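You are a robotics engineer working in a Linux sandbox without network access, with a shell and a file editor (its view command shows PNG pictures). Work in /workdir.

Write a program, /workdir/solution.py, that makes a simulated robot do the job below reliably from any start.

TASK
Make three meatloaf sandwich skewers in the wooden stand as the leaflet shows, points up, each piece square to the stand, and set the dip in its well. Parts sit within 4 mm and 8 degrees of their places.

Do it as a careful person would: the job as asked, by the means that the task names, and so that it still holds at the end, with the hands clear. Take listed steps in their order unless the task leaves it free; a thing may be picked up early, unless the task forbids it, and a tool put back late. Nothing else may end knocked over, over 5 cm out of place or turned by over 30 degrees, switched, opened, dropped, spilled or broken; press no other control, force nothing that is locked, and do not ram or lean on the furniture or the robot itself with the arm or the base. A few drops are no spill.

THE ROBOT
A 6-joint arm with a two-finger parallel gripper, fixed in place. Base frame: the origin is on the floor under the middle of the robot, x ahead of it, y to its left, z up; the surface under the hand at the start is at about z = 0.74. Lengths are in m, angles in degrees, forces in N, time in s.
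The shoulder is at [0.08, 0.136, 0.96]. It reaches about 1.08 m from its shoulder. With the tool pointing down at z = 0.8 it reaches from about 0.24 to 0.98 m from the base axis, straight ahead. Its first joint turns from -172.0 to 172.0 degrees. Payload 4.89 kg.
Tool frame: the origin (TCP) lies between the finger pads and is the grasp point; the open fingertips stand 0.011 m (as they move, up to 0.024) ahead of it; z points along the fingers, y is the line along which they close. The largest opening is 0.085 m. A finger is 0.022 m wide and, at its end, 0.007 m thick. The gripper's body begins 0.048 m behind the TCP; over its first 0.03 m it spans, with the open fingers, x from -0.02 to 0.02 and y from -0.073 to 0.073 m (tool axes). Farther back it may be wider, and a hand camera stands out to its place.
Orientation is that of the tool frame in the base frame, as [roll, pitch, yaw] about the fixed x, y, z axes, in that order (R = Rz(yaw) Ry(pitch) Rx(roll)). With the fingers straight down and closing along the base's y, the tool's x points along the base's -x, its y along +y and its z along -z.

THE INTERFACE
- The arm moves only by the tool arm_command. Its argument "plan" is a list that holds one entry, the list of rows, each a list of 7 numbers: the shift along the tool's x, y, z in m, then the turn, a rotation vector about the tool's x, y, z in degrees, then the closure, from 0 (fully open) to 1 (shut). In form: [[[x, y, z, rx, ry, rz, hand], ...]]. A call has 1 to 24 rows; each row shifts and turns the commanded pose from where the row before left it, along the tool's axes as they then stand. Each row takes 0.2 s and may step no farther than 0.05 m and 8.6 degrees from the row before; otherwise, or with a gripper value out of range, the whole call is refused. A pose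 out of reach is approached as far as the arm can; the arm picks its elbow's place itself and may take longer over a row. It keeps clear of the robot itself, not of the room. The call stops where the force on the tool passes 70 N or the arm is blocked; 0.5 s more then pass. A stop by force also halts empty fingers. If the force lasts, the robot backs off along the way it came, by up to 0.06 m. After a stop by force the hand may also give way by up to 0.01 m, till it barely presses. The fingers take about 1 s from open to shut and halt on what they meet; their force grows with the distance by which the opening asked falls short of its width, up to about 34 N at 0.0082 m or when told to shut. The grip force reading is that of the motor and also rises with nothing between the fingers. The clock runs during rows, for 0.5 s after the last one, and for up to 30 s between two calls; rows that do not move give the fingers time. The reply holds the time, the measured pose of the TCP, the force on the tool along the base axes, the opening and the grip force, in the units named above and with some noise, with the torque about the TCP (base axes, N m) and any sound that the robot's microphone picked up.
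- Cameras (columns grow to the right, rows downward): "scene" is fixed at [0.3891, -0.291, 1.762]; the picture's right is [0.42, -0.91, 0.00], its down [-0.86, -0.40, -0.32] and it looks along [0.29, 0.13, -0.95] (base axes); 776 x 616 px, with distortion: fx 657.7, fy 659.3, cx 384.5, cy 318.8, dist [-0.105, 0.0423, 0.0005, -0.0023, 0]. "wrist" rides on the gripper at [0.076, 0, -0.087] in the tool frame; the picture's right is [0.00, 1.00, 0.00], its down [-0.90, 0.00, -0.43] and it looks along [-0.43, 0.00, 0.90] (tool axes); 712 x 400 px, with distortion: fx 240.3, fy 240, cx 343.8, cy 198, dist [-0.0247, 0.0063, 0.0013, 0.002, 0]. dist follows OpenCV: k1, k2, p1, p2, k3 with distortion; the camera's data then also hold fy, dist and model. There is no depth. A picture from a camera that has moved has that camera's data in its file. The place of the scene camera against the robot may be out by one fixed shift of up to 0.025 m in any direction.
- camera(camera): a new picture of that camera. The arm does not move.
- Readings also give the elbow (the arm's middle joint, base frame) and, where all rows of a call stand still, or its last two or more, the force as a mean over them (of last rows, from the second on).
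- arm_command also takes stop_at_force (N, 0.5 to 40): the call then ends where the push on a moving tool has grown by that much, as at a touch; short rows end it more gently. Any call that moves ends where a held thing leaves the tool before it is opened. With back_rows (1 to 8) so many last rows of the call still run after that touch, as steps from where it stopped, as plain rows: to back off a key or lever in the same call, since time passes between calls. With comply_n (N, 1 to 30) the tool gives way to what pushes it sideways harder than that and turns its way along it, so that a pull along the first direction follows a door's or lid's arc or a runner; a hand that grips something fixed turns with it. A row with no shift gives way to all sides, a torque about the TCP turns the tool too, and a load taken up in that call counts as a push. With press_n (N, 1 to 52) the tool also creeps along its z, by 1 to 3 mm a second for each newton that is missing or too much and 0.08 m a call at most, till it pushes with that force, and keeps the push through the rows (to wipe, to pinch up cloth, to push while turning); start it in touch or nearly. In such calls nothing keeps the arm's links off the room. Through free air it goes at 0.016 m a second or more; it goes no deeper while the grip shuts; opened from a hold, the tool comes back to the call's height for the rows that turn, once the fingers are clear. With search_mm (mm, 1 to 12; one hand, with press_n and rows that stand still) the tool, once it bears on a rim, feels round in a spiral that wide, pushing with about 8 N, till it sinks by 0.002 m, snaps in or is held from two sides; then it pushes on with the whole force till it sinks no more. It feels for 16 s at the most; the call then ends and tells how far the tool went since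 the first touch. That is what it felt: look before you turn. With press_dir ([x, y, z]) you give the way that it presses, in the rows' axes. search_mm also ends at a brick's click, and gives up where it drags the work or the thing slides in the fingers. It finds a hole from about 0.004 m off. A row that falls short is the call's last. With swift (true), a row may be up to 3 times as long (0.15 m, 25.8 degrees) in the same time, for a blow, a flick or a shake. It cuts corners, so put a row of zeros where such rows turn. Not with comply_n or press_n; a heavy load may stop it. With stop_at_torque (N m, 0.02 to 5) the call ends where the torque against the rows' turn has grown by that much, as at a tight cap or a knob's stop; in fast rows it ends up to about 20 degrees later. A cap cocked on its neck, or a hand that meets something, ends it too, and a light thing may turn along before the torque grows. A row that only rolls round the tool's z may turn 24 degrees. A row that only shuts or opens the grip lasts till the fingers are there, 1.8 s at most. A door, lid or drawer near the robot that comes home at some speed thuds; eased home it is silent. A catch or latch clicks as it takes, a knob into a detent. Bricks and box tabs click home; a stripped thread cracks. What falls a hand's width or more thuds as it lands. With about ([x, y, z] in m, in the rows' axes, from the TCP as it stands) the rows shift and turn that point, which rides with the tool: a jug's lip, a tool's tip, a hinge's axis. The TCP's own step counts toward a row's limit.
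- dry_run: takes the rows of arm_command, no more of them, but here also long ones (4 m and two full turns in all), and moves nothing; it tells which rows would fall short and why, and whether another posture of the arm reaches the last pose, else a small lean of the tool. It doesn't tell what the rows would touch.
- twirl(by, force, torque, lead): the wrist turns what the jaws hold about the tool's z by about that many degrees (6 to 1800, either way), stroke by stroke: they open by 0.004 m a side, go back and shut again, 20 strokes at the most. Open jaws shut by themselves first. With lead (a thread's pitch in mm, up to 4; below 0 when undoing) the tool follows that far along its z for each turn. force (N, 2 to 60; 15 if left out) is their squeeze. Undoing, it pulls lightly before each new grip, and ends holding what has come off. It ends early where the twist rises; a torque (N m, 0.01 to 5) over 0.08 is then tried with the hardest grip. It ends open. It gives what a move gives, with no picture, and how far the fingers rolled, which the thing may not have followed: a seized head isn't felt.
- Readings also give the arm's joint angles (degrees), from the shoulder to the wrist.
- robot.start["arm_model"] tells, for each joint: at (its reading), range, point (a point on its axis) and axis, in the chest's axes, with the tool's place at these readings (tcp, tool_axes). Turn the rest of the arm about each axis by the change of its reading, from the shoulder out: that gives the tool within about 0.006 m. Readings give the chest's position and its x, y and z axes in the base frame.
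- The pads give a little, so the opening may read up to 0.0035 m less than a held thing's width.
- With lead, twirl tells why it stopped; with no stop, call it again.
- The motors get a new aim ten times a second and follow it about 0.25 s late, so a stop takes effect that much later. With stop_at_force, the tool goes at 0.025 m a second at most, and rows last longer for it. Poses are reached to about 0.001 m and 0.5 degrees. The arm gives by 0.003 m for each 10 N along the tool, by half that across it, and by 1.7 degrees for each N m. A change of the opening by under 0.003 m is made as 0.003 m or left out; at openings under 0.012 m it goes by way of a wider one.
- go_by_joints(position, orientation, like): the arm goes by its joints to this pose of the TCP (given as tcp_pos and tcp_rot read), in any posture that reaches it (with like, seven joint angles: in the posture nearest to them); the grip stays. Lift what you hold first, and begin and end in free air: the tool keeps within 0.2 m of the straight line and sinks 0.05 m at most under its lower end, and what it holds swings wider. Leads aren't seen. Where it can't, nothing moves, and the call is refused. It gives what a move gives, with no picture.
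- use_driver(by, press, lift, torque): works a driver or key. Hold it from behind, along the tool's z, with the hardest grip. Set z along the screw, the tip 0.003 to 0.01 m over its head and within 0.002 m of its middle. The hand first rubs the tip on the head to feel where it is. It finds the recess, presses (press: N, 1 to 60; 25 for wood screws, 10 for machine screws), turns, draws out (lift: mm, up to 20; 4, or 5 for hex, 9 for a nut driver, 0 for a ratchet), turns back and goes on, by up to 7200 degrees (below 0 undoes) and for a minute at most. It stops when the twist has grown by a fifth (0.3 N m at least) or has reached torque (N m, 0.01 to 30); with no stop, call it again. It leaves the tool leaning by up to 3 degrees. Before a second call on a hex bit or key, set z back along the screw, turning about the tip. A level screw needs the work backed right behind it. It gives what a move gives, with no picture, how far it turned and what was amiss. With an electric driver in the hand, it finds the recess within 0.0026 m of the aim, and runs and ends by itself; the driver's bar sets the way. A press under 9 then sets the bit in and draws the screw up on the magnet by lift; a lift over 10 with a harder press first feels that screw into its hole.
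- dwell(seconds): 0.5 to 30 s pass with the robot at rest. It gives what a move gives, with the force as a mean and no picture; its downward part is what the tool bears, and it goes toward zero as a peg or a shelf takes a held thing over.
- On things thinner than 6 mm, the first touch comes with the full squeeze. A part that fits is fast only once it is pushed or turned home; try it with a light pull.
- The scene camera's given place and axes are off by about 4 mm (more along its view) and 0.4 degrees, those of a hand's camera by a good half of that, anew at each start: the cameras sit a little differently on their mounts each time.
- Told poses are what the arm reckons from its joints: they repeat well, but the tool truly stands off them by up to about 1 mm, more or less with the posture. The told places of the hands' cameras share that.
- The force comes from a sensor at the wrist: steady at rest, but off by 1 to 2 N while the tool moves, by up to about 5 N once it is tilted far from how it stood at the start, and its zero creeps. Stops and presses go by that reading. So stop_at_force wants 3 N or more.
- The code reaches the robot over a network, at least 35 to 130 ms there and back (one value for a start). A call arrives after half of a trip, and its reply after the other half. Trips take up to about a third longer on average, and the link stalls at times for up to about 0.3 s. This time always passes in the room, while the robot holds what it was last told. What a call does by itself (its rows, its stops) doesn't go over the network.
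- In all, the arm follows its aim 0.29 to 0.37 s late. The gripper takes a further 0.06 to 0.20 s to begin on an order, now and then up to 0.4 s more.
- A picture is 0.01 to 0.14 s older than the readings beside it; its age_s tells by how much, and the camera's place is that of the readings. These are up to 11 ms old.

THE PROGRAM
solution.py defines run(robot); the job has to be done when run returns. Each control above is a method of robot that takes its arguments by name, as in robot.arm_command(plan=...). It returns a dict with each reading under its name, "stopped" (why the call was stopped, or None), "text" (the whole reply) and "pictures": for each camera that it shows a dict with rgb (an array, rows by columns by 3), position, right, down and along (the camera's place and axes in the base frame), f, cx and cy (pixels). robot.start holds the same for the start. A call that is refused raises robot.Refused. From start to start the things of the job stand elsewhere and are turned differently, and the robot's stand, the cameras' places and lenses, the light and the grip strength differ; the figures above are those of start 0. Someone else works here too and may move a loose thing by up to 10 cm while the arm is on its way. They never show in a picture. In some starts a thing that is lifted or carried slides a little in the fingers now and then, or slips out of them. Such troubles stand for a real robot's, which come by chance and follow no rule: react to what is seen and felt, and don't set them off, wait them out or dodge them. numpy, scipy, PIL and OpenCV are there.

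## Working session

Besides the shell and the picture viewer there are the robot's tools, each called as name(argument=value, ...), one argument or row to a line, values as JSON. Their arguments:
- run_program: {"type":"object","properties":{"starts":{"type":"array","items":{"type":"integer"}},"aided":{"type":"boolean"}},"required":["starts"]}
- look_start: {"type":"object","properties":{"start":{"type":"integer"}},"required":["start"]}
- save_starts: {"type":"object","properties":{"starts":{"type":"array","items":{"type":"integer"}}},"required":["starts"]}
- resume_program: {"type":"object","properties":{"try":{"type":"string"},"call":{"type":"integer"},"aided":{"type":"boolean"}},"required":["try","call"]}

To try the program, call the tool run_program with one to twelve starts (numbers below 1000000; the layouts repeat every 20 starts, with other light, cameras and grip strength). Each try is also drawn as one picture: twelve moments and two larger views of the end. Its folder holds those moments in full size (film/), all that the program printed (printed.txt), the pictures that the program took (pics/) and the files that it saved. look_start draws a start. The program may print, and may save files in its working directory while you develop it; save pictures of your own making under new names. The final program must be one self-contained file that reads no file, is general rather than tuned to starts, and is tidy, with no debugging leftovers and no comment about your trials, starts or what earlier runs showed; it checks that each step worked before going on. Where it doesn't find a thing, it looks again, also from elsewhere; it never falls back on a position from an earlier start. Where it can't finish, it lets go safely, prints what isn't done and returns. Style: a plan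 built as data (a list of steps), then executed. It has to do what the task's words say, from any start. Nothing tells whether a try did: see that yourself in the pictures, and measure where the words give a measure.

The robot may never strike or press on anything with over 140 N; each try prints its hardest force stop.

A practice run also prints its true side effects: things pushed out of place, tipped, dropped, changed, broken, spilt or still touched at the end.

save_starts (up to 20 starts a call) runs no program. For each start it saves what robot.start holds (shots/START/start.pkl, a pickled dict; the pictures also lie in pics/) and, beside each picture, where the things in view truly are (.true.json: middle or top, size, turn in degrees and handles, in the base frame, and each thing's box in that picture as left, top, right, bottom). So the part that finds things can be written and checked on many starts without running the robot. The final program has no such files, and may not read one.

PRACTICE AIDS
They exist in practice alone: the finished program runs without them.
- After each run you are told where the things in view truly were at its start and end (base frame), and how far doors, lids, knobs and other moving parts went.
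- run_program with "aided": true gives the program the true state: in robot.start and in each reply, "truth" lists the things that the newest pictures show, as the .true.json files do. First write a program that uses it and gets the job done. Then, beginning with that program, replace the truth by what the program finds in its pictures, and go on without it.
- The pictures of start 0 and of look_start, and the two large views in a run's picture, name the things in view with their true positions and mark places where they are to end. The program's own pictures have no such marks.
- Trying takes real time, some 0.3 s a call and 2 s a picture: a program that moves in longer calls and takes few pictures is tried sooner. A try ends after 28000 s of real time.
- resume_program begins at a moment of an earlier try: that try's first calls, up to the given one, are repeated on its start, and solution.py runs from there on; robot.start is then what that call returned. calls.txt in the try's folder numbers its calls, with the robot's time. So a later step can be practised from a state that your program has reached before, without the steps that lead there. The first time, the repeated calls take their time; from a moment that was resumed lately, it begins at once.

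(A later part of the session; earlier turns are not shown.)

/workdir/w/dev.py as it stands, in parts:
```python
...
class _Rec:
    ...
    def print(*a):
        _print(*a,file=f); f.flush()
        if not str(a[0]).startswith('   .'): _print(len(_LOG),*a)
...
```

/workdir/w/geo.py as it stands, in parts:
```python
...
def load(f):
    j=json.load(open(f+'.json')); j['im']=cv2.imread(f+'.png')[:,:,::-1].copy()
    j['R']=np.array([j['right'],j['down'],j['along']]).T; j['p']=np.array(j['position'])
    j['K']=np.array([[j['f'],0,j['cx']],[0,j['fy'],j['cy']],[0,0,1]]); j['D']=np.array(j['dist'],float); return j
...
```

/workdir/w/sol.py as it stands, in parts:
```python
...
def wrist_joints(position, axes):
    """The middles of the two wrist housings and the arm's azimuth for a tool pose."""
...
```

```bash
cd /workdir && python3 - <<'E'
import pickle,numpy as np,sys
sys.path.insert(0,'w')
import sol
from scipy.spatial.transform import Rotation as Ro
np.set_printoptions(precision=4,suppress=True,linewidth=170)
for r,a,b in (('runs/011_start46',290,296),('runs/011_start41',744,752)):
    L=pickle.load(open(r+'/log.pkl','rb'))['log']
    for i in range(a,b):
        n,k,v=L[i]
        if n=='arm_command':
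            p=np.array(v['tcp_pos']);A=Ro.from_euler('xyz',v['tcp_rot'],degrees=True).as_matrix()
            j,az=sol.wrist_joints(p,A)
            print(i,len(k['plan'][0]),np.sum(np.array(k['plan'][0])[:,:6],0),p,v['tcp_rot'],v['joint angles'],v['stopped'],np.linalg.norm(j[0]-sol.BASE_AXIS))
            print('    ',[l for l in v['text'].split('\n') if 'short' in l or 'reach' in l])
E
```

```text
291 14 [  0.1135  -0.02    -0.0001   0.0064   0.0535 -89.9747] [ 0.7197 -0.5927  0.9055] [180.0, 0.3, -89.8] [-50.7, 65.2, 0.0, 23.4, 88.3, 89.8, -140.9] None 0.79990908303563
     []
293 2 [0. 0. 0. 0. 0. 0.] [ 0.7187 -0.593   0.9054] [-180.0, 0.3, -89.9] [-50.7, 65.0, 0.0, 23.8, 88.5, 89.8, -140.9] None 0.7993510044185772
     []
294 22 [ -0.0514  -0.0204   0.0055   4.0514 -20.3986 139.059 ] [ 0.7333 -0.5913  0.9049] [178.4, 1.9, -120.1] [-50.2, 76.0, 0.0, 1.1, 75.0, 88.8, -110.2] None 0.8168890173491894
     ['out of reach, approached as far as the arm can: row 5 (row 5: joint 3 at its end (1 is at the shoulder); short by 0.003 m and 3.0 degrees)']
295 10 [-0.0958  0.2451  0.0051  2.591   1.0621 59.8919] [ 0.6761 -0.322   0.9063] [179.8, 0.1, -179.9] [-38.8, 32.5, 0.0, 83.1, 115.7, 89.8, -38.8] None 0.6118748105507139
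     []
744 2 [-0.      0.     -0.0004  0.      0.      0.    ] [0.5001 0.3351 1.0551] [180.0, 0.0, 180.0] [23.3, 7.3, 0.0, 95.2, 102.4, 90.0, 23.3] None 0.5516563162971997
     []
745 8 [-0.284   0.0777 -0.0002  0.     -0.      0.0423] [0.7843 0.4126 1.0545] [180.0, 0.0, 180.0] [20.4, 52.9, 0.0, 25.2, 78.1, 90.0, 20.5] None 0.7972317448868933
     []
747 5 [-0.0565 -0.1577 -0.0004  0.     -0.      0.0249] [0.8412 0.2551 1.056 ] [180.0, 0.0, 180.0] [8.7, 49.6, 0.0, 31.3, 80.9, 90.0, 8.7] None 0.7870691478129838
     []
749 6 [ 0.0002 -0.18    0.0001  0.     -0.      0.0249] [0.8403 0.0749 1.0564] [179.9, 0.0, 180.0] [-4.4, 41.4, 0.0, 45.8, 87.2, 89.9, -4.3] None 0.7526757907016219
     []
751 5 [-0.     -0.18    0.0001  0.03   -0.      0.0249] [ 0.8399 -0.1043  1.0563] [180.0, 0.0, 180.0] [-17.4, 41.9, 0.0, 44.8, 86.7, 90.0, -17.4] None 0.7553433224523771
     []
```

```bash
cd /workdir && python3 - <<'E'
import pickle,numpy as np,sys
sys.path.insert(0,'w')
import sol
from scipy.spatial.transform import Rotation as Ro
np.set_printoptions(precision=4,suppress=True,linewidth=170)
for r,a,b in (('runs/011_start41',752,766),):
    L=pickle.load(open(r+'/log.pkl','rb'))['log']
    for i in range(a,b):
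        n,k,v=L[i]
        if n=='arm_command':
            p=np.array(v['tcp_pos']);A=Ro.from_euler('xyz',v['tcp_rot'],degrees=True).as_matrix()
            j,az=sol.wrist_joints(p,A)
            print(i,len(k['plan'][0]),np.sum(np.array(k['plan'][0])[:,:6],0),p,v['tcp_rot'],v['joint angles'],v['stopped'],np.linalg.norm(j[0]-sol.BASE_AXIS))
            print('    ',[l for l in v['text'].split('\n') if 'short' in l or 'reach' in l])
d=pickle.load(open('runs/011_start41/log.pkl','rb'))
seen={}
for n,k,v in d['log'][:40]:
    for t in v.get('truth',[]): seen[(t['name'],tuple(t['centre']))]=t
for k,t in seen.items(): print(k,t['yaw'],t.get('tilt'))
E
sed -n 1,14p runs/011_start41/full.txt | cut -c1-200; grep look_every runs/011_start41/full.txt | cut -c1-100 | head -30
```

```text
753 6 [-0.     -0.1802  0.0002  0.     -0.      0.0249] [ 0.8396 -0.2839  1.0568] [179.9, 0.0, 180.0] [-29.3, 51.9, 0.0, 26.7, 78.6, 89.9, -29.3] None 0.7948049818305245
     []
755 5 [ 0.0601 -0.1445  0.0003  0.03   -0.      0.0249] [ 0.7794 -0.4282  1.057 ] [179.9, 0.0, 180.0] [-40.0, 54.4, 0.0, 22.1, 76.5, 89.9, -39.9] None 0.8018545895934959
     []
757 5 [ 0.0778 -0.1104  0.0003  0.03   -0.      0.0249] [ 0.7015 -0.5384  1.0573] [179.9, 0.0, 180.0] [-49.2, 54.5, 0.0, 21.8, 76.3, 90.0, -49.2] None 0.8023178271283742
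     []
759 6 [ 0.142  -0.1158  0.0004  0.03   -0.      0.0249] [ 0.5586 -0.6541  1.0575] [-179.6, 0.1, 179.9] [-62.0, 49.5, 0.0, 31.3, 81.2, 90.1, -62.0] None 0.7865629050780781
     []
761 24 [-0.0002  1.0559 -0.0007 -0.1152  0.0288 -0.005 ] [0.5628 0.4009 1.0522] [-179.6, 0.0, -180.0] [26.7, 19.7, 0.0, 79.9, 99.5, 90.4, 26.7] None 0.6267544573642322
     []
762 2 [-0.      0.044   0.     -0.0048  0.0012 -0.0002] [0.5628 0.4449 1.0522] [-179.6, 0.1, 179.9] [30.1, 23.7, 0.0, 74.3, 97.9, 90.4, 30.2] None 0.6511181870098551
     []
763 13 [-0.1143 -0.4964  0.002  -0.4     0.0999 -0.0173] [ 0.6756 -0.0515  1.0515] [-179.9, 0.0, -180.0] [-17.3, 16.1, 0.0, 84.9, 101.0, 90.1, -17.3] None 0.6034919494121619
     []
764 5 [-0.0002 -0.      0.1462 -0.03    0.      0.0249] [ 0.6751 -0.051   0.9043] [-179.9, 0.0, -180.0] [-17.2, 23.3, 0.0, 98.1, 121.4, 90.1, -17.2] None 0.5358616614362973
     []
('dip pot', (0.527, -0.193, 0.771)) 61.0 0
('toast square', (0.761, 0.02, 0.759)) 96.0 0
('toast square', (0.552, 0.237, 0.759)) 91.0 0
('steel skewer', (0.76, -0.031, 0.804)) -90.0 2
('meatloaf square', (0.496, -0.352, 0.76)) 91.0 0
('tomato slice', (0.683, -0.413, 0.757)) 7.0 0
('toast square', (0.549, 0.036, 0.759)) -150.0 0
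('toast square', (0.639, 0.256, 0.756)) 152.0 17
('steel skewer', (0.76, -0.076, 0.804)) -90.0 2
('meatloaf square', (0.79, -0.487, 0.748)) -8.0 0
('cheese square', (0.598, -0.503, 0.745)) -85.0 0
('toast square', (0.807, 0.159, 0.757)) 132.0 18
('toast square', (0.728, 0.221, 0.759)) 155.0 0
('steel skewer', (0.76, -0.121, 0.804)) -90.0 2
('meatloaf square', (0.784, -0.378, 0.76)) 145.0 0
('cucumber slice', (0.51, -0.459, 0.755)) -114.0 30
('skewer stand', (0.66, -0.105, 0.764)) -90.0 0
   . 0 STEP find the stand 0.0
   . 21 stand [ 0.6602 -0.1047  0.7757] -0.08302094912316285 [ 0.4915 -0.0184  0.0554] [0.2237 0.0192 0.1313]
   . 21 STEP find the rack and the parts 27.1
   . 38 rack score 0.5761277656815739 [np.float64(0.3868166831784381)]
   . 38 stock 12 ['cucumber'] [ 0.0193 -0.0532] [ 0.102  0.028 -0.004]
   . 59 look_everywhere 13 ['cucumber']
   . 79 look_everywhere 12 ['cucumber']
   . 79 STEP stand skewer 1 in its hole 141.8
   . 86 shaft [-2.   1.6] [ 0.1719 -1.7189] [0.4967 0.3664 0.4556] [0.4975 0.3799 0.476 ]
   . 91 grip 0.0043 28.1 [-0.6, -0.2, 0.5]
   . 101 sunk 0.0193005717597734 [ 0.0004 -0.      0.0857] [-0.1, -0.4, -0.1]
   . 110 shaft [-0.4  0. ] [-1.547  -1.0313] [0.562  0.5015 0.4535] [0.5656 0.5027 0.4547]
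   . 110 STEP stand skewer 2 in its hole 211.2
   . 116 shaft [-2.4  1.2] [ 0.5157 -1.3751] [0.5107 0.3666 0.5047] [0.5139 0.3763 0.5072]
   . 59 look_everywhere 13 ['cucumber']
   . 79 look_everywhere 12 ['cucumber']
   . 187 look_everywhere 12 ['cucumber']
   . 208 look_everywhere 13 ['cucumber']
   . 228 look_everywhere 13 ['cucumber']
   . 278 look_everywhere 11 ['cucumber']
   . 299 look_everywhere 12 ['cucumber']
   . 319 look_everywhere 11 ['cucumber']
   . 369 look_everywhere 10 ['cucumber']
   . 390 look_everywhere 11 ['cucumber']
   . 410 look_everywhere 10 ['cucumber']
   . 450 look_everywhere 10 ['cucumber']
   . 471 look_everywhere 11 ['cucumber']
   . 491 look_everywhere 12 ['cucumber']
   . 541 look_everywhere 9 ['cucumber']
   . 562 look_everywhere 10 ['cucumber']
   . 582 look_everywhere 10 ['cucumber']
   . 632 look_everywhere 8 ['cucumber']
   . 653 look_everywhere 9 ['cucumber']
   . 673 look_everywhere 8 ['cucumber']
   . 723 look_everywhere 7 ['cucumber']
   . 744 look_everywhere 8 ['cucumber']
   . 787 look_everywhere 8 ['cucumber']
   . 808 look_everywhere 9 ['cucumber']
   . 828 look_everywhere 9 ['cucumber']
   . 878 look_everywhere 6 ['cucumber']
   . 899 look_everywhere 7 ['cucumber']
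   . 919 look_everywhere 6 ['cucumber']
   . 963 look_everywhere 6 ['cucumber']
   . 984 look_everywhere 7 ['cucumber']Traceback (most recent call last):
  File "<stdin>", line 19, in <module>
KeyError: 'yaw'
```

```bash
cd /workdir && python3 - <<'E'
import pickle,numpy as np,sys,glob,os,collections
for r in sorted(glob.glob('runs/01[01]*')):
    if not os.path.exists(r+'/log.pkl'): continue
    d=pickle.load(open(r+'/log.pkl','rb'))
    c=collections.Counter(); ex={}
    for i,(n,k,v) in enumerate(d['log']):
        for t in v.get('truth',[]):
            if not any(x in t['name'] for x in ('toast','meat','cheese','tomato','cucumber','steel','pot')): c[t['name']]+=1; ex.setdefault(t['name'],(i,t)); last=t
    print(r,dict(c),ex)
E
grep -l "skewer stand" shots/*/pics/*.true.json | head; grep -h '"name"' shots/*/pics/*scene.true.json | sort | uniq -c
```

```text
runs/011_start41 {'skewer stand': 124, 'red napkin': 18, 'skewer leaflet': 66, 'red tape gun': 24, 'blue board': 87} {'skewer stand': (8, {'name': 'skewer stand', 'centre': [0.66, -0.105, 0.764], 'size': [0.3, 0.084, 0.024], 'yaw': -90.0, 'tilt': 0, 'foot_top_z': [0.752, 0.776]}), 'red napkin': (22, {'name': 'red napkin', 'centre': [0.856, 0.386, 0.761], 'corners': [[0.776, 0.322, 0.747], [0.841, 0.285, 0.743], [0.906, 0.48, 0.756], [0.85, 0.477, 0.754]], 'top_z': 0.8, 'own_corners': [[0.815, 0.406, 0.741], [0.841, 0.285, 0.743], [0.831, 0.445, 0.77], [0.866, 0.473, 0.74]], 'lies_open': 0.2}), 'skewer leaflet': (30, {'name': 'skewer leaflet', 'centre': [0.957, -0.175, 0.873], 'size': [0.42, 0.193, 0.265], 'yaw': -84.0, 'tilt': 0, 'foot_top_z': [0.74, 1.005]}), 'red tape gun': (76, {'name': 'red tape gun', 'centre': [0.659, 0.666, 0.769], 'size': [0.307, 0.125, 0.058], 'yaw': 10.0, 'tilt': 0, 'foot_top_z': [0.74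, 0.798], 'handles': [[0.57, 0.633, 0.769]]}), 'blue board': (590, {'name': 'blue board', 'centre': [0.645, -0.105, 0.756], 'size': [0.7, 0.31, 0.032], 'yaw': -90.0, 'tilt': 0, 'foot_top_z': [0.74, 0.772]})}
runs/011_start42 {} {}
runs/011_start43 {'skewer stand': 295, 'blue board': 178, 'red napkin': 14, 'skewer leaflet': 23} {'skewer stand': (8, {'name': 'skewer stand', 'centre': [0.61, -0.155, 0.764], 'size': [0.3, 0.084, 0.024], 'yaw': -90.0, 'tilt': 0, 'foot_top_z': [0.752, 0.776]}), 'blue board': (18, {'name': 'blue board', 'centre': [0.595, -0.155, 0.756], 'size': [0.7, 0.31, 0.032], 'yaw': -90.0, 'tilt': 0, 'foot_top_z': [0.74, 0.772]}), 'red napkin': (22, {'name': 'red napkin', 'centre': [0.806, 0.336, 0.761], 'corners': [[0.726, 0.272, 0.747], [0.791, 0.235, 0.743], [0.856, 0.43, 0.756], [0.8, 0.427, 0.754]], 'top_z': 0.8, 'own_corners': [[0.765, 0.356, 0.741], [0.791, 0.235, 0.743], [0.781, 0.395, 0.77], [0.816, 0.423, 0.74]], 'lies_open': 0.2}), 'skewer leaflet': (30, {'name': 'skewer leaflet', 'centre': [0.891, -0.222, 0.873], 'size': [0.42, 0.193, 0.265], 'yaw': -83.0, 'tilt': 0, 'foot_top_z': [0.74, 1.005]})}
runs/011_start45 {} {}
runs/011_start46 {} {}
runs/011_start48 {} {}
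runs/011_start55 {} {}
runs/011_start58 {} {}
      1 {"time_s": 0.0, "things": [{"name": "dip pot", "centre": [0.434, -0.205, 0.771], "size": [0.045, 0.045, 0.038], "yaw": 28.0, "tilt": 0, "foot_top_z": [0.752, 0.79], "box": [441, 260, 470, 292]}, {"name": "toast square", "centre": [0.563, 0.189, 0.759], "size": [0.046, 0.046, 0.014], "yaw": 168.0, "tilt": 0, "foot_top_z": [0.752, 0.766], "box": [244, 421, 284, 462]}, {"name": "toast square", "centre": [0.495, 0.22, 0.759], "size": [0.046, 0.046, 0.014], "yaw": -8.0, "tilt": 0, "foot_top_z": [0.752, 0.766], "box": [269, 460, 310, 502]}, {"name": "steel skewer", "centre": [0.66, 0.018, 0.804], "size": [0.004, 0.004, 0.105], "yaw": -90.0, "tilt": 2, "foot_top_z": [0.752, 0.857], "box": [261, 303, 271, 323]}, {"name": "meatloaf square", "centre": [0.391, -0.367, 0.76], "size": [0.045, 0.045, 0.016], "yaw": 119.0, "tilt": 0, "foot_top_z": [0.752, 0.768], "box": [506, 203, 534, 230]}, {"name": "tomato slice", "centre": [0.563, -0.41, 0.755], "size": [0.047, 0.045, 0.01], "yaw": 161.0, "tilt": 27, "foot_top_z": [0.737, 0.773], "box": [434, 145, 459, 165]}, {"name": "toast square", "centre": [0.663, 0.163, 0.759], "size": [0.046, 0.046, 0.014], "yaw": 158.0, "tilt": 0, "foot_top_z": [0.752, 0.766], "box": [202, 376, 241, 415]}, {"name": "toast square", "centre": [0.552, 0.302, 0.757], "size": [0.046, 0.046, 0.014], "yaw": -5.0, "tilt": 24, "foot_top_z": [0.74, 0.773], "box": [211, 487, 251, 528]}, {"name": "steel skewer", "centre": [0.66, -0.027, 0.804], "size": [0.004, 0.004, 0.105], "yaw": -90.0, "tilt": 2, "foot_top_z": [0.752, 0.857], "box": [277, 279, 286, 300]}, {"name": "meatloaf square", "centre": [0.545, -0.273, 0.76], "size": [0.045, 0.045, 0.016], "yaw": -84.0, "tilt": 0, "foot_top_z": [0.752, 0.768], "box": [402, 200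, 435, 234]}, {"name": "cheese square", "centre": [0.617, -0.294, 0.757], "size": [0.047, 0.047, 0.01], "yaw": -67.0, "tilt": 0, "foot_top_z": [0.752, 0.762], "box": [375, 176, 404, 204]}, {"name": "toast square", "centre": [0.699, 0.244, 0.759], "size": [0.046, 0.046, 0.014], "yaw": 91.0, "tilt": 0, "foot_top_z": [0.752, 0.766], "box": [155, 407, 195, 447]}, {"name": "toast square", "centre": [0.633, 0.245, 0.759], "size": [0.046, 0.046, 0.014], "yaw": -94.0, "tilt": 0, "foot_top_z": [0.752, 0.766], "box": [188, 429, 229, 470]}, {"name": "steel skewer", "centre": [0.66, -0.072, 0.804], "size": [0.004, 0.004, 0.105], "yaw": -90.0, "tilt": 2, "foot_top_z": [0.752, 0.857], "box": [293, 256, 301, 278]}, {"name": "meatloaf square", "centre": [0.658, -0.443, 0.748], "size": [0.045, 0.045, 0.016], "yaw": 31.0, "tilt": 0, "foot_top_z": [0.74, 0.756], "box": [398, 109, 423, 133]}, {"name": "cucumber slice", "centre": [0.48, -0.383, 0.757], "size": [0.045, 0.043, 0.01], "yaw": 88.0, "tilt": 0, "foot_top_z": [0.752, 0.762], "box": [485, 183, 492, 197]}]}
      1 {"time_s": 0.0, "things": [{"name": "dip pot", "centre": [0.444, -0.225, 0.771], "size": [0.045, 0.045, 0.038], "yaw": 18.0, "tilt": 0, "foot_top_z": [0.752, 0.79], "box": [532, 304, 568, 343]}, {"name": "toast square", "centre": [0.568, 0.125, 0.759], "size": [0.046, 0.046, 0.014], "yaw": 94.0, "tilt": 0, "foot_top_z": [0.752, 0.766], "box": [307, 440, 359, 488]}, {"name": "toast square", "centre": [0.507, 0.195, 0.759], "size": [0.046, 0.046, 0.014], "yaw": -88.0, "tilt": 0, "foot_top_z": [0.752, 0.766], "box": [313, 506, 370, 561]}, {"name": "steel skewer", "centre": [0.71, -0.031, 0.804], "size": [0.004, 0.004, 0.105], "yaw": -90.0, "tilt": 2, "foot_top_z": [0.752, 0.857], "box": [310, 285, 316, 336]}, {"name": "meatloaf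 square", "centre": [0.659, -0.42, 0.76], "size": [0.045, 0.045, 0.016], "yaw": -115.0, "tilt": 0, "foot_top_z": [0.752, 0.768], "box": [458, 205, 495, 231]}, {"name": "tomato slice", "centre": [0.494, -0.519, 0.745], "size": [0.047, 0.045, 0.01], "yaw": -15.0, "tilt": 0, "foot_top_z": [0.74, 0.75], "box": [572, 218, 600, 238]}, {"name": "toast square", "centre": [0.753, 0.196, 0.758], "size": [0.046, 0.046, 0.014], "yaw": -114.0, "tilt": 23, "foot_top_z": [0.74, 0.777], "box": [154, 416, 199, 458]}, {"name": "toast square", "centre": [0.709, 0.068, 0.759], "size": [0.046, 0.046, 0.014], "yaw": -103.0, "tilt": 0, "foot_top_z": [0.752, 0.766], "box": [246, 365, 295, 407]}, {"name": "steel skewer", "centre": [0.71, -0.076, 0.804], "size": [0.004, 0.004, 0.105], "yaw": -90.0, "tilt": 2, "foot_top_z": [0.752, 0.857], "box": [330, 267, 335, 317]}, {"name": "meatloaf square", "centre": [0.707, -0.242, 0.76], "size": [0.045, 0.045, 0.016], "yaw": 143.0, "tilt": 0, "foot_top_z": [0.752, 0.768], "box": [379, 248, 415, 277]}, {"name": "cheese square", "centre": [0.743, -0.421, 0.757], "size": [0.047, 0.047, 0.01], "yaw": 12.0, "tilt": 0, "foot_top_z": [0.752, 0.762], "box": [417, 193, 450, 216]}, {"name": "toast square", "centre": [0.491, 0.004, 0.759], "size": [0.046, 0.046, 0.014], "yaw": -32.0, "tilt": 0, "foot_top_z": [0.752, 0.766], "box": [417, 402, 466, 445]}, {"name": "toast square", "centre": [0.683, 0.195, 0.759], "size": [0.046, 0.046, 0.014], "yaw": -94.0, "tilt": 0, "foot_top_z": [0.752, 0.766], "box": [192, 437, 247, 486]}, {"name": "steel skewer", "centre": [0.71, -0.121, 0.804], "size": [0.004, 0.004, 0.105], "yaw": -90.0, "tilt": 2, "foot_top_z": [0.752, 0.857], "box": [349, 250, 353, 299]}, {"name": "meatloaf square", "centre": [0.575, -0.315, 0.76], "size": [0.045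, 0.045, 0.016], "yaw": -157.0, "tilt": 0, "foot_top_z": [0.752, 0.768], "box": [478, 253, 509, 279]}, {"name": "cucumber slice", "centre": [0.497, -0.15, 0.757], "size": [0.045, 0.043, 0.01], "yaw": -37.0, "tilt": 0, "foot_top_z": [0.752, 0.762], "box": [475, 335, 509, 363]}]}
      1 {"time_s": 0.0, "things": [{"name": "dip pot", "centre": [0.462, -0.287, 0.771], "size": [0.045, 0.045, 0.038], "yaw": -169.0, "tilt": 0, "foot_top_z": [0.752, 0.79], "box": [317, 391, 345, 421]}, {"name": "toast square", "centre": [0.511, -0.01, 0.759], "size": [0.046, 0.046, 0.014], "yaw": 78.0, "tilt": 0, "foot_top_z": [0.752, 0.766], "box": [214, 287, 247, 320]}, {"name": "toast square", "centre": [0.501, 0.199, 0.758], "size": [0.046, 0.046, 0.014], "yaw": 33.0, "tilt": 21, "foot_top_z": [0.74, 0.776]}, {"name": "steel skewer", "centre": [0.71, -0.082, 0.804], "size": [0.004, 0.004, 0.105], "yaw": -90.0, "tilt": 2, "foot_top_z": [0.752, 0.857], "box": [317, 221, 323, 243]}, {"name": "meatloaf square", "centre": [0.454, -0.376, 0.76], "size": [0.045, 0.045, 0.016], "yaw": 43.0, "tilt": 0, "foot_top_z": [0.752, 0.768], "box": [356, 425, 384, 455]}, {"name": "tomato slice", "centre": [0.527, -0.406, 0.757], "size": [0.047, 0.045, 0.01], "yaw": -75.0, "tilt": 0, "foot_top_z": [0.752, 0.762], "box": [395, 402, 422, 430]}, {"name": "toast square", "centre": [0.695, -0.005, 0.759], "size": [0.046, 0.046, 0.014], "yaw": 165.0, "tilt": 0, "foot_top_z": [0.752, 0.766], "box": [271, 216, 304, 247]}, {"name": "toast square", "centre": [0.597, 0.114, 0.759], "size": [0.046, 0.046, 0.014], "yaw": -127.0, "tilt": 0, "foot_top_z": [0.752, 0.766], "box": [197, 224, 225, 252]}, {"name": "steel skewer", "centre": [0.71, -0.127, 0.804], "size": [0.004, 0.004, 0.105], "yaw": -90.0, "tilt": 2, "foot_top_z":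 [0.752, 0.857], "box": [338, 233, 342, 255]}, {"name": "meatloaf square", "centre": [0.722, -0.498, 0.76], "size": [0.045, 0.045, 0.016], "yaw": -44.0, "tilt": 0, "foot_top_z": [0.752, 0.768], "box": [494, 342, 524, 371]}, {"name": "cheese square", "centre": [0.499, -0.52, 0.753], "size": [0.047, 0.047, 0.01], "yaw": -141.0, "tilt": 15, "foot_top_z": [0.74, 0.766], "box": [439, 451, 468, 481]}, {"name": "toast square", "centre": [0.715, 0.194, 0.759], "size": [0.046, 0.046, 0.014], "yaw": 164.0, "tilt": 0, "foot_top_z": [0.752, 0.766], "box": [225, 170, 235, 185]}, {"name": "toast square", "centre": [0.76, 0.103, 0.756], "size": [0.046, 0.046, 0.014], "yaw": -83.0, "tilt": 21, "foot_top_z": [0.74, 0.771], "box": [252, 172, 282, 196]}, {"name": "steel skewer", "centre": [0.71, -0.172, 0.804], "size": [0.004, 0.004, 0.105], "yaw": -90.0, "tilt": 2, "foot_top_z": [0.752, 0.857], "box": [358, 246, 361, 267]}, {"name": "meatloaf square", "centre": [0.498, -0.183, 0.76], "size": [0.045, 0.045, 0.016], "yaw": 27.0, "tilt": 0, "foot_top_z": [0.752, 0.768], "box": [283, 345, 312, 373]}, {"name": "cucumber slice", "centre": [0.59, -0.565, 0.745], "size": [0.045, 0.043, 0.01], "yaw": -140.0, "tilt": 0, "foot_top_z": [0.74, 0.75], "box": [488, 424, 514, 451]}]}
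      1 {"time_s": 0.0, "things": [{"name": "dip pot", "centre": [0.465, -0.169, 0.771], "size": [0.045, 0.045, 0.038], "yaw": -136.0, "tilt": 0, "foot_top_z": [0.752, 0.79], "box": [355, 370, 382, 403]}, {"name": "toast square", "centre": [0.467, 0.184, 0.759], "size": [0.046, 0.046, 0.014], "yaw": 10.0, "tilt": 0, "foot_top_z": [0.752, 0.766], "box": [244, 267, 277, 293]}, {"name": "toast square", "centre": [0.436, 0.265, 0.759], "size": [0.046, 0.046, 0.014], "yaw": 63.0, "tilt": 0, "foot_top_z": [0.752, 0.766], "box": [213, 254, 238, 275]}, {"name": "steel skewer", "centre": [0.66, 0.019, 0.804], "size": [0.004, 0.004, 0.105], "yaw": -90.0, "tilt": 2, "foot_top_z": [0.752, 0.857], "box": [388, 245, 391, 279]}, {"name": "meatloaf square", "centre": [0.426, -0.094, 0.76], "size": [0.045, 0.045, 0.016], "yaw": 67.0, "tilt": 0, "foot_top_z": [0.752, 0.768], "box": [310, 361, 340, 390]}, {"name": "tomato slice", "centre": [0.576, -0.413, 0.754], "size": [0.047, 0.045, 0.01], "yaw": 71.0, "tilt": 24, "foot_top_z": [0.737, 0.77], "box": [502, 438, 531, 469]}, {"name": "toast square", "centre": [0.598, 0.138, 0.759], "size": [0.046, 0.046, 0.014], "yaw": 68.0, "tilt": 0, "foot_top_z": [0.752, 0.766], "box": [315, 253, 342, 275]}, {"name": "toast square", "centre": [0.55, 0.288, 0.759], "size": [0.046, 0.046, 0.014], "yaw": -167.0, "tilt": 0, "foot_top_z": [0.752, 0.766], "box": [253, 224, 283, 248]}, {"name": "steel skewer", "centre": [0.66, -0.026, 0.804], "size": [0.004, 0.004, 0.105], "yaw": -90.0, "tilt": 2, "foot_top_z": [0.752, 0.857], "box": [403, 257, 407, 291]}, {"name": "meatloaf square", "centre": [0.449, -0.392, 0.76], "size": [0.045, 0.045, 0.016], "yaw": 178.0, "tilt": 0, "foot_top_z": [0.752, 0.768], "box": [428, 466, 469, 505]}, {"name": "cheese square", "centre":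 [0.675, -0.398, 0.757], "size": [0.047, 0.047, 0.01], "yaw": -41.0, "tilt": 0, "foot_top_z": [0.752, 0.762], "box": [536, 402, 568, 428]}, {"name": "toast square", "centre": [0.458, 0.083, 0.759], "size": [0.046, 0.046, 0.014], "yaw": -36.0, "tilt": 0, "foot_top_z": [0.752, 0.766], "box": [272, 300, 298, 321]}, {"name": "toast square", "centre": [0.673, 0.176, 0.759], "size": [0.046, 0.046, 0.014], "yaw": 57.0, "tilt": 0, "foot_top_z": [0.752, 0.766], "box": [336, 229, 359, 249]}, {"name": "steel skewer", "centre": [0.66, -0.071, 0.804], "size": [0.004, 0.004, 0.105], "yaw": -90.0, "tilt": 2, "foot_top_z": [0.752, 0.857], "box": [418, 270, 423, 304]}, {"name": "meatloaf square", "centre": [0.678, -0.216, 0.76], "size": [0.045, 0.045, 0.016], "yaw": 90.0, "tilt": 0, "foot_top_z": [0.752, 0.768], "box": [462, 334, 496, 364]}, {"name": "cucumber slice", "centre": [0.474, -0.26, 0.757], "size": [0.045, 0.043, 0.01], "yaw": -135.0, "tilt": 0, "foot_top_z": [0.752, 0.762], "box": [393, 411, 421, 436]}]}
      1 {"time_s": 0.0, "things": [{"name": "dip pot", "centre": [0.476, -0.105, 0.771], "size": [0.045, 0.045, 0.038], "yaw": 97.0, "tilt": 0, "foot_top_z": [0.752, 0.79], "box": [404, 359, 434, 394]}, {"name": "toast square", "centre": [0.508, 0.305, 0.756], "size": [0.046, 0.046, 0.014], "yaw": -18.0, "tilt": 19, "foot_top_z": [0.74, 0.772], "box": [135, 374, 170, 408]}, {"name": "toast square", "centre": [0.576, 0.288, 0.759], "size": [0.046, 0.046, 0.014], "yaw": 178.0, "tilt": 0, "foot_top_z": [0.752, 0.766], "box": [146, 331, 177, 362]}, {"name": "steel skewer", "centre": [0.71, 0.019, 0.804], "size": [0.004, 0.004, 0.105], "yaw": -90.0, "tilt": 2, "foot_top_z": [0.752, 0.857], "box": [318, 221, 324, 247]}, {"name": "meatloaf square", "centre": [0.461, -0.213, 0.76], "size":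 [0.045, 0.045, 0.016], "yaw": 110.0, "tilt": 0, "foot_top_z": [0.752, 0.768], "box": [469, 360, 509, 399]}, {"name": "tomato slice", "centre": [0.482, -0.29, 0.757], "size": [0.047, 0.045, 0.01], "yaw": 118.0, "tilt": 0, "foot_top_z": [0.752, 0.762], "box": [519, 345, 550, 376]}, {"name": "toast square", "centre": [0.602, 0.208, 0.759], "size": [0.046, 0.046, 0.014], "yaw": -97.0, "tilt": 0, "foot_top_z": [0.752, 0.766], "box": [195, 310, 227, 340]}, {"name": "toast square", "centre": [0.715, 0.07, 0.759], "size": [0.046, 0.046, 0.014], "yaw": 20.0, "tilt": 0, "foot_top_z": [0.752, 0.766], "box": [273, 231, 311, 267]}, {"name": "steel skewer", "centre": [0.71, -0.026, 0.804], "size": [0.004, 0.004, 0.105], "yaw": -90.0, "tilt": 2, "foot_top_z": [0.752, 0.857], "box": [348, 218, 351, 243]}, {"name": "meatloaf square", "centre": [0.588, -0.285, 0.76], "size": [0.045, 0.045, 0.016], "yaw": -170.0, "tilt": 0, "foot_top_z": [0.752, 0.768], "box": [502, 279, 538, 314]}, {"name": "cheese square", "centre": [0.486, -0.395, 0.757], "size": [0.047, 0.047, 0.01], "yaw": -137.0, "tilt": 0, "foot_top_z": [0.752, 0.762], "box": [578, 329, 619, 369]}, {"name": "toast square", "centre": [0.702, 0.167, 0.759], "size": [0.046, 0.046, 0.014], "yaw": -162.0, "tilt": 0, "foot_top_z": [0.752, 0.766], "box": [215, 245, 252, 282]}, {"name": "toast square", "centre": [0.652, 0.284, 0.759], "size": [0.046, 0.046, 0.014], "yaw": 159.0, "tilt": 0, "foot_top_z": [0.752, 0.766], "box": [144, 284, 181, 318]}, {"name": "steel skewer", "centre": [0.71, -0.071, 0.804], "size": [0.004, 0.004, 0.105], "yaw": -90.0, "tilt": 2, "foot_top_z": [0.752, 0.857], "box": [376, 215, 380, 241]}, {"name": "meatloaf square", "centre": [0.704, -0.227, 0.76], "size": [0.045, 0.045, 0.016], "yaw": -72.0, "tilt": 0, "foot_top_z":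 [0.752, 0.768], "box": [454, 217, 490, 252]}, {"name": "cucumber slice", "centre": [0.489, -0.476, 0.745], "size": [0.045, 0.043, 0.01], "yaw": -130.0, "tilt": 0, "foot_top_z": [0.74, 0.75], "box": [630, 329, 658, 358]}]}
< truncated lines 14-24 >
..., 0.014], "yaw": -98.0, "tilt": 0, "foot_top_z": [0.752, 0.766], "box": [287, 262, 320, 293]}, {"name": "toast square", "centre": [0.53, 0.117, 0.759], "size": [0.046, 0.046, 0.014], "yaw": 173.0, "tilt": 0, "foot_top_z": [0.752, 0.766], "box": [243, 209, 274, 239]}, {"name": "steel skewer", "centre": [0.71, -0.131, 0.804], "size": [0.004, 0.004, 0.105], "yaw": -90.0, "tilt": 2, "foot_top_z": [0.752, 0.857], "box": [406, 216, 411, 239]}, {"name": "meatloaf square", "centre": [0.594, -0.591, 0.748], "size": [0.045, 0.045, 0.016], "yaw": -176.0, "tilt": 0, "foot_top_z": [0.74, 0.756], "box": [532, 426, 567, 462]}, {"name": "tomato slice", "centre": [0.716, -0.308, 0.757], "size": [0.047, 0.045, 0.01], "yaw": 173.0, "tilt": 0, "foot_top_z": [0.752, 0.762], "box": [463, 284, 488, 308]}, {"name": "toast square", "centre": [0.495, 0.033, 0.759], "size": [0.046, 0.046, 0.014], "yaw": 78.0, "tilt": 0, "foot_top_z": [0.752, 0.766], "box": [257, 244, 289, 275]}, {"name": "toast square", "centre": [0.595, 0.095, 0.759], "size": [0.046, 0.046, 0.014], "yaw": -85.0, "tilt": 0, "foot_top_z": [0.752, 0.766], "box": [273, 196, 304, 224]}, {"name": "steel skewer", "centre": [0.71, -0.176, 0.804], "size": [0.004, 0.004, 0.105], "yaw": -90.0, "tilt": 2, "foot_top_z": [0.752, 0.857], "box": [422, 231, 429, 253]}, {"name": "meatloaf square", "centre": [0.584, -0.398, 0.76], "size": [0.045, 0.045, 0.016], "yaw": -94.0, "tilt": 0, "foot_top_z": [0.752, 0.768], "box": [449, 358, 483, 391]}, {"name": "cheese square", "centre": [0.465, -0.281, 0.757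], "size": [0.047, 0.047, 0.01], "yaw": 83.0, "tilt": 0, "foot_top_z": [0.752, 0.762], "box": [359, 361, 393, 395]}, {"name": "toast square", "centre": [0.699, 0.022, 0.759], "size": [0.046, 0.046, 0.014], "yaw": -61.0, "tilt": 0, "foot_top_z": [0.752, 0.766], "box": [336, 187, 362, 213]}, {"name": "toast square", "centre": [0.667, 0.121, 0.759], "size": [0.046, 0.046, 0.014], "yaw": -118.0, "tilt": 0, "foot_top_z": [0.752, 0.766], "box": [293, 169, 319, 194]}, {"name": "steel skewer", "centre": [0.71, -0.221, 0.804], "size": [0.004, 0.004, 0.105], "yaw": -90.0, "tilt": 2, "foot_top_z": [0.752, 0.857], "box": [439, 247, 447, 267]}, {"name": "meatloaf square", "centre": [0.727, -0.385, 0.76], "size": [0.045, 0.045, 0.016], "yaw": 163.0, "tilt": 0, "foot_top_z": [0.752, 0.768], "box": [494, 302, 526, 333]}, {"name": "cucumber slice", "centre": [0.454, -0.631, 0.745], "size": [0.045, 0.043, 0.01], "yaw": -34.0, "tilt": 0, "foot_top_z": [0.74, 0.75], "box": [503, 505, 530, 533]}]}
      1 {"time_s": 0.0, "things": [{"name": "dip pot", "centre": [0.675, -0.525, 0.765], "size": [0.045, 0.045, 0.038], "yaw": -91.0, "tilt": 20, "foot_top_z": [0.739, 0.791], "box": [491, 323, 518, 345]}, {"name": "toast square", "centre": [0.748, 0.155, 0.759], "size": [0.046, 0.046, 0.014], "yaw": 165.0, "tilt": 0, "foot_top_z": [0.752, 0.766], "box": [261, 152, 286, 176]}, {"name": "toast square", "centre": [0.699, -0.025, 0.759], "size": [0.046, 0.046, 0.014], "yaw": -110.0, "tilt": 0, "foot_top_z": [0.752, 0.766], "box": [309, 201, 335, 228]}, {"name": "steel skewer", "centre": [0.71, -0.082, 0.804], "size": [0.004, 0.004, 0.105], "yaw": -90.0, "tilt": 2, "foot_top_z": [0.752, 0.857], "box": [341, 201, 344, 221]}, {"name": "meatloaf square", "centre": [0.611, -0.407, 0.76], "size": [0.045, 0.045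, 0.016], "yaw": -67.0, "tilt": 0, "foot_top_z": [0.752, 0.768], "box": [431, 318, 454, 342]}, {"name": "tomato slice", "centre": [0.526, -0.579, 0.745], "size": [0.047, 0.045, 0.01], "yaw": -96.0, "tilt": 0, "foot_top_z": [0.74, 0.75], "box": [479, 395, 502, 418]}, {"name": "toast square", "centre": [0.499, -0.065, 0.759], "size": [0.046, 0.046, 0.014], "yaw": -70.0, "tilt": 0, "foot_top_z": [0.752, 0.766], "box": [273, 279, 298, 303]}, {"name": "toast square", "centre": [0.595, 0.145, 0.759], "size": [0.046, 0.046, 0.014], "yaw": -85.0, "tilt": 0, "foot_top_z": [0.752, 0.766], "box": [225, 201, 252, 226]}, {"name": "steel skewer", "centre": [0.71, -0.127, 0.804], "size": [0.004, 0.004, 0.105], "yaw": -90.0, "tilt": 2, "foot_top_z": [0.752, 0.857], "box": [358, 212, 361, 230]}, {"name": "meatloaf square", "centre": [0.444, -0.5, 0.76], "size": [0.045, 0.045, 0.016], "yaw": 77.0, "tilt": 0, "foot_top_z": [0.752, 0.768], "box": [424, 404, 455, 434]}, {"name": "cheese square", "centre": [0.745, -0.465, 0.757], "size": [0.047, 0.047, 0.01], "yaw": -66.0, "tilt": 0, "foot_top_z": [0.752, 0.762], "box": [483, 284, 506, 307]}, {"name": "toast square", "centre": [0.524, 0.112, 0.759], "size": [0.046, 0.046, 0.014], "yaw": 57.0, "tilt": 0, "foot_top_z": [0.752, 0.766], "box": [218, 231, 243, 256]}, {"name": "toast square", "centre": [0.725, 0.065, 0.759], "size": [0.046, 0.046, 0.014], "yaw": -87.0, "tilt": 0, "foot_top_z": [0.752, 0.766], "box": [284, 176, 311, 201]}, {"name": "steel skewer", "centre": [0.71, -0.172, 0.804], "size": [0.004, 0.004, 0.105], "yaw": -90.0, "tilt": 2, "foot_top_z": [0.752, 0.857], "box": [376, 222, 377, 240]}, {"name": "meatloaf square", "centre": [0.727, -0.234, 0.76], "size": [0.045, 0.045, 0.016], "yaw": 83.0, "tilt": 0, "foot_top_z": [0.752, 0.768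], "box": [390, 236, 417, 262]}, {"name": "cucumber slice", "centre": [0.522, -0.493, 0.757], "size": [0.045, 0.043, 0.01], "yaw": 31.0, "tilt": 0, "foot_top_z": [0.752, 0.762], "box": [444, 375, 466, 397]}]}
      1 {"time_s": 0.0, "things": [{"name": "dip pot", "centre": [0.753, -0.241, 0.771], "size": [0.045, 0.045, 0.038], "yaw": 58.0, "tilt": 0, "foot_top_z": [0.752, 0.79], "box": [437, 292, 467, 326]}, {"name": "toast square", "centre": [0.554, -0.021, 0.759], "size": [0.046, 0.046, 0.014], "yaw": 154.0, "tilt": 0, "foot_top_z": [0.752, 0.766], "box": [253, 347, 293, 387]}, {"name": "toast square", "centre": [0.564, 0.123, 0.759], "size": [0.046, 0.046, 0.014], "yaw": 98.0, "tilt": 0, "foot_top_z": [0.752, 0.766], "box": [181, 308, 216, 343]}, {"name": "steel skewer", "centre": [0.76, -0.032, 0.804], "size": [0.004, 0.004, 0.105], "yaw": -90.0, "tilt": 2, "foot_top_z": [0.752, 0.857], "box": [331, 234, 336, 257]}, {"name": "meatloaf square", "centre": [0.567, -0.383, 0.76], "size": [0.045, 0.045, 0.016], "yaw": 43.0, "tilt": 0, "foot_top_z": [0.752, 0.768], "box": [471, 436, 510, 474]}, {"name": "tomato slice", "centre": [0.501, -0.298, 0.757], "size": [0.047, 0.045, 0.01], "yaw": -113.0, "tilt": 0, "foot_top_z": [0.752, 0.762], "box": [405, 456, 437, 488]}, {"name": "toast square", "centre": [0.778, 0.036, 0.759], "size": [0.046, 0.046, 0.014], "yaw": -39.0, "tilt": 0, "foot_top_z": [0.752, 0.766], "box": [286, 218, 322, 253]}, {"name": "toast square", "centre": [0.68, 0.237, 0.759], "size": [0.046, 0.046, 0.014], "yaw": -94.0, "tilt": 0, "foot_top_z": [0.752, 0.766], "box": [179, 229, 192, 249]}, {"name": "steel skewer", "centre": [0.76, -0.077, 0.804], "size": [0.004, 0.004, 0.105], "yaw": -90.0, "tilt": 2, "foot_top_z": [0.752, 0.857], "box": [357, 245, 361, 268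]}, {"name": "meatloaf square", "centre": [0.564, -0.106, 0.76], "size": [0.045, 0.045, 0.016], "yaw": 68.0, "tilt": 0, "foot_top_z": [0.752, 0.768], "box": [305, 363, 344, 403]}, {"name": "cheese square", "centre": [0.778, -0.449, 0.757], "size": [0.047, 0.047, 0.01], "yaw": -13.0, "tilt": 0, "foot_top_z": [0.752, 0.762], "box": [557, 330, 596, 369]}, {"name": "toast square", "centre": [0.648, 0.132, 0.759], "size": [0.046, 0.046, 0.014], "yaw": 4.0, "tilt": 0, "foot_top_z": [0.752, 0.766], "box": [209, 262, 236, 296]}, {"name": "toast square", "centre": [0.775, 0.201, 0.759], "size": [0.046, 0.046, 0.014], "yaw": -30.0, "tilt": 0, "foot_top_z": [0.752, 0.766], "box": [200, 184, 237, 219]}, {"name": "steel skewer", "centre": [0.76, -0.122, 0.804], "size": [0.004, 0.004, 0.105], "yaw": -90.0, "tilt": 2, "foot_top_z": [0.752, 0.857], "box": [384, 256, 387, 278]}, {"name": "meatloaf square", "centre": [0.668, -0.494, 0.748], "size": [0.045, 0.045, 0.016], "yaw": 48.0, "tilt": 0, "foot_top_z": [0.74, 0.756], "box": [559, 406, 598, 444]}, {"name": "cucumber slice", "centre": [0.707, -0.318, 0.757], "size": [0.045, 0.043, 0.01], "yaw": -122.0, "tilt": 0, "foot_top_z": [0.752, 0.762], "box": [470, 342, 499, 371]}]}
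      1 {"time_s": 0.0, "things": [{"name": "dip pot", "centre": [0.765, -0.326, 0.771], "size": [0.045, 0.045, 0.038], "yaw": 84.0, "tilt": 0, "foot_top_z": [0.752, 0.79], "box": [484, 192, 516, 227]}, {"name": "toast square", "centre": [0.578, -0.054, 0.759], "size": [0.046, 0.046, 0.014], "yaw": 84.0, "tilt": 0, "foot_top_z": [0.752, 0.766], "box": [314, 314, 347, 346]}, {"name": "toast square", "centre": [0.786, 0.104, 0.759], "size": [0.046, 0.046, 0.014], "yaw": 85.0, "tilt": 0, "foot_top_z": [0.752, 0.766], "box": [216, 194, 248, 224]}, {"name": "steel skewer", "centre": [0.76, -0.082, 0.804], "size": [0.004, 0.004, 0.105], "yaw": -90.0, "tilt": 2, "foot_top_z": [0.752, 0.857], "box": [344, 190, 347, 218]}, {"name": "meatloaf square", "centre": [0.753, -0.416, 0.76], "size": [0.045, 0.045, 0.016], "yaw": 29.0, "tilt": 0, "foot_top_z": [0.752, 0.768], "box": [534, 200, 574, 238]}, {"name": "tomato slice", "centre": [0.603, -0.503, 0.757], "size": [0.047, 0.045, 0.01], "yaw": 140.0, "tilt": 0, "foot_top_z": [0.752, 0.762], "box": [603, 290, 634, 321]}, {"name": "toast square", "centre": [0.535, 0.097, 0.759], "size": [0.046, 0.046, 0.014], "yaw": -51.0, "tilt": 0, "foot_top_z": [0.752, 0.766], "box": [210, 339, 252, 381]}, {"name": "toast square", "centre": [0.679, 0.166, 0.759], "size": [0.046, 0.046, 0.014], "yaw": 120.0, "tilt": 0, "foot_top_z": [0.752, 0.766], "box": [170, 253, 210, 292]}, {"name": "steel skewer", "centre": [0.76, -0.127, 0.804], "size": [0.004, 0.004, 0.105], "yaw": -90.0, "tilt": 2, "foot_top_z": [0.752, 0.857], "box": [373, 189, 377, 217]}, {"name": "meatloaf square", "centre": [0.505, -0.162, 0.76], "size": [0.045, 0.045, 0.016], "yaw": 54.0, "tilt": 0, "foot_top_z": [0.752, 0.768], "box": [384, 354, 424, 395]}, {"name": "cheese square", "centre":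 [0.665, -0.421, 0.757], "size": [0.047, 0.047, 0.01], "yaw": 9.0, "tilt": 0, "foot_top_z": [0.752, 0.762], "box": [545, 253, 581, 287]}, {"name": "toast square", "centre": [0.743, -0.014, 0.759], "size": [0.046, 0.046, 0.014], "yaw": 74.0, "tilt": 0, "foot_top_z": [0.752, 0.766], "box": [287, 215, 322, 248]}, {"name": "toast square", "centre": [0.806, 0.176, 0.757], "size": [0.046, 0.046, 0.014], "yaw": -44.0, "tilt": 19, "foot_top_z": [0.74, 0.774], "box": [169, 184, 209, 216]}, {"name": "steel skewer", "centre": [0.76, -0.172, 0.804], "size": [0.004, 0.004, 0.105], "yaw": -90.0, "tilt": 2, "foot_top_z": [0.752, 0.857], "box": [401, 189, 407, 217]}, {"name": "meatloaf square", "centre": [0.736, -0.55, 0.748], "size": [0.045, 0.045, 0.016], "yaw": -174.0, "tilt": 0, "foot_top_z": [0.74, 0.756], "box": [616, 214, 651, 245]}, {"name": "cucumber slice", "centre": [0.494, -0.292, 0.757], "size": [0.045, 0.043, 0.01], "yaw": 104.0, "tilt": 0, "foot_top_z": [0.752, 0.762], "box": [475, 363, 506, 394]}]}
      1 {"time_s": 0.0, "things": [{"name": "dip pot", "centre": [0.847, -0.429, 0.771], "size": [0.045, 0.045, 0.038], "yaw": -63.0, "tilt": 0, "foot_top_z": [0.752, 0.79], "box": [445, 198, 470, 226]}, {"name": "toast square", "centre": [0.721, 0.255, 0.756], "size": [0.046, 0.046, 0.014], "yaw": 99.0, "tilt": 20, "foot_top_z": [0.74, 0.771], "box": [159, 435, 193, 472]}, {"name": "toast square", "centre": [0.623, 0.216, 0.759], "size": [0.046, 0.046, 0.014], "yaw": -137.0, "tilt": 0, "foot_top_z": [0.752, 0.766], "box": [203, 474, 238, 507]}, {"name": "steel skewer", "centre": [0.81, -0.031, 0.804], "size": [0.004, 0.004, 0.105], "yaw": -90.0, "tilt": 2, "foot_top_z": [0.752, 0.857], "box": [284, 311, 292, 329]}, {"name": "meatloaf square", "centre": [0.797, -0.196, 0.76],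 "size": [0.045, 0.045, 0.016], "yaw": 48.0, "tilt": 0, "foot_top_z": [0.752, 0.768], "box": [358, 278, 384, 305]}, {"name": "tomato slice", "centre": [0.812, -0.319, 0.757], "size": [0.047, 0.045, 0.01], "yaw": -13.0, "tilt": 0, "foot_top_z": [0.752, 0.762], "box": [408, 243, 433, 266]}, {"name": "toast square", "centre": [0.741, 0.182, 0.759], "size": [0.046, 0.046, 0.014], "yaw": 56.0, "tilt": 0, "foot_top_z": [0.752, 0.766], "box": [192, 408, 220, 436]}, {"name": "toast square", "centre": [0.806, 0.089, 0.759], "size": [0.046, 0.046, 0.014], "yaw": 71.0, "tilt": 0, "foot_top_z": [0.752, 0.766]}, {"name": "steel skewer", "centre": [0.81, -0.076, 0.804], "size": [0.004, 0.004, 0.105], "yaw": -90.0, "tilt": 2, "foot_top_z": [0.752, 0.857], "box": [307, 297, 314, 317]}, {"name": "meatloaf square", "centre": [0.739, -0.495, 0.748], "size": [0.045, 0.045, 0.016], "yaw": 63.0, "tilt": 0, "foot_top_z": [0.74, 0.756], "box": [501, 231, 527, 255]}, {"name": "cheese square", "centre": [0.646, -0.499, 0.745], "size": [0.047, 0.047, 0.01], "yaw": 92.0, "tilt": 0, "foot_top_z": [0.74, 0.75], "box": [526, 264, 559, 295]}, {"name": "toast square", "centre": [0.597, 0.043, 0.759], "size": [0.046, 0.046, 0.014], "yaw": 34.0, "tilt": 0, "foot_top_z": [0.752, 0.766]}, {"name": "toast square", "centre": [0.834, 0.235, 0.759], "size": [0.046, 0.046, 0.014], "yaw": 53.0, "tilt": 0, "foot_top_z": [0.752, 0.766], "box": [143, 379, 174, 407]}, {"name": "steel skewer", "centre": [0.81, -0.121, 0.804], "size": [0.004, 0.004, 0.105], "yaw": -90.0, "tilt": 2, "foot_top_z": [0.752, 0.857], "box": [330, 285, 334, 305]}, {"name": "meatloaf square", "centre": [0.567, -0.113, 0.76], "size": [0.045, 0.045, 0.016], "yaw": -67.0, "tilt": 0, "foot_top_z": [0.752, 0.768]}, {"name": "cucumber slice", "centre":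 [0.562, -0.397, 0.757], "size": [0.045, 0.043, 0.01], "yaw": 110.0, "tilt": 0, "foot_top_z": [0.752, 0.762], "box": [517, 327, 541, 351]}]}
```

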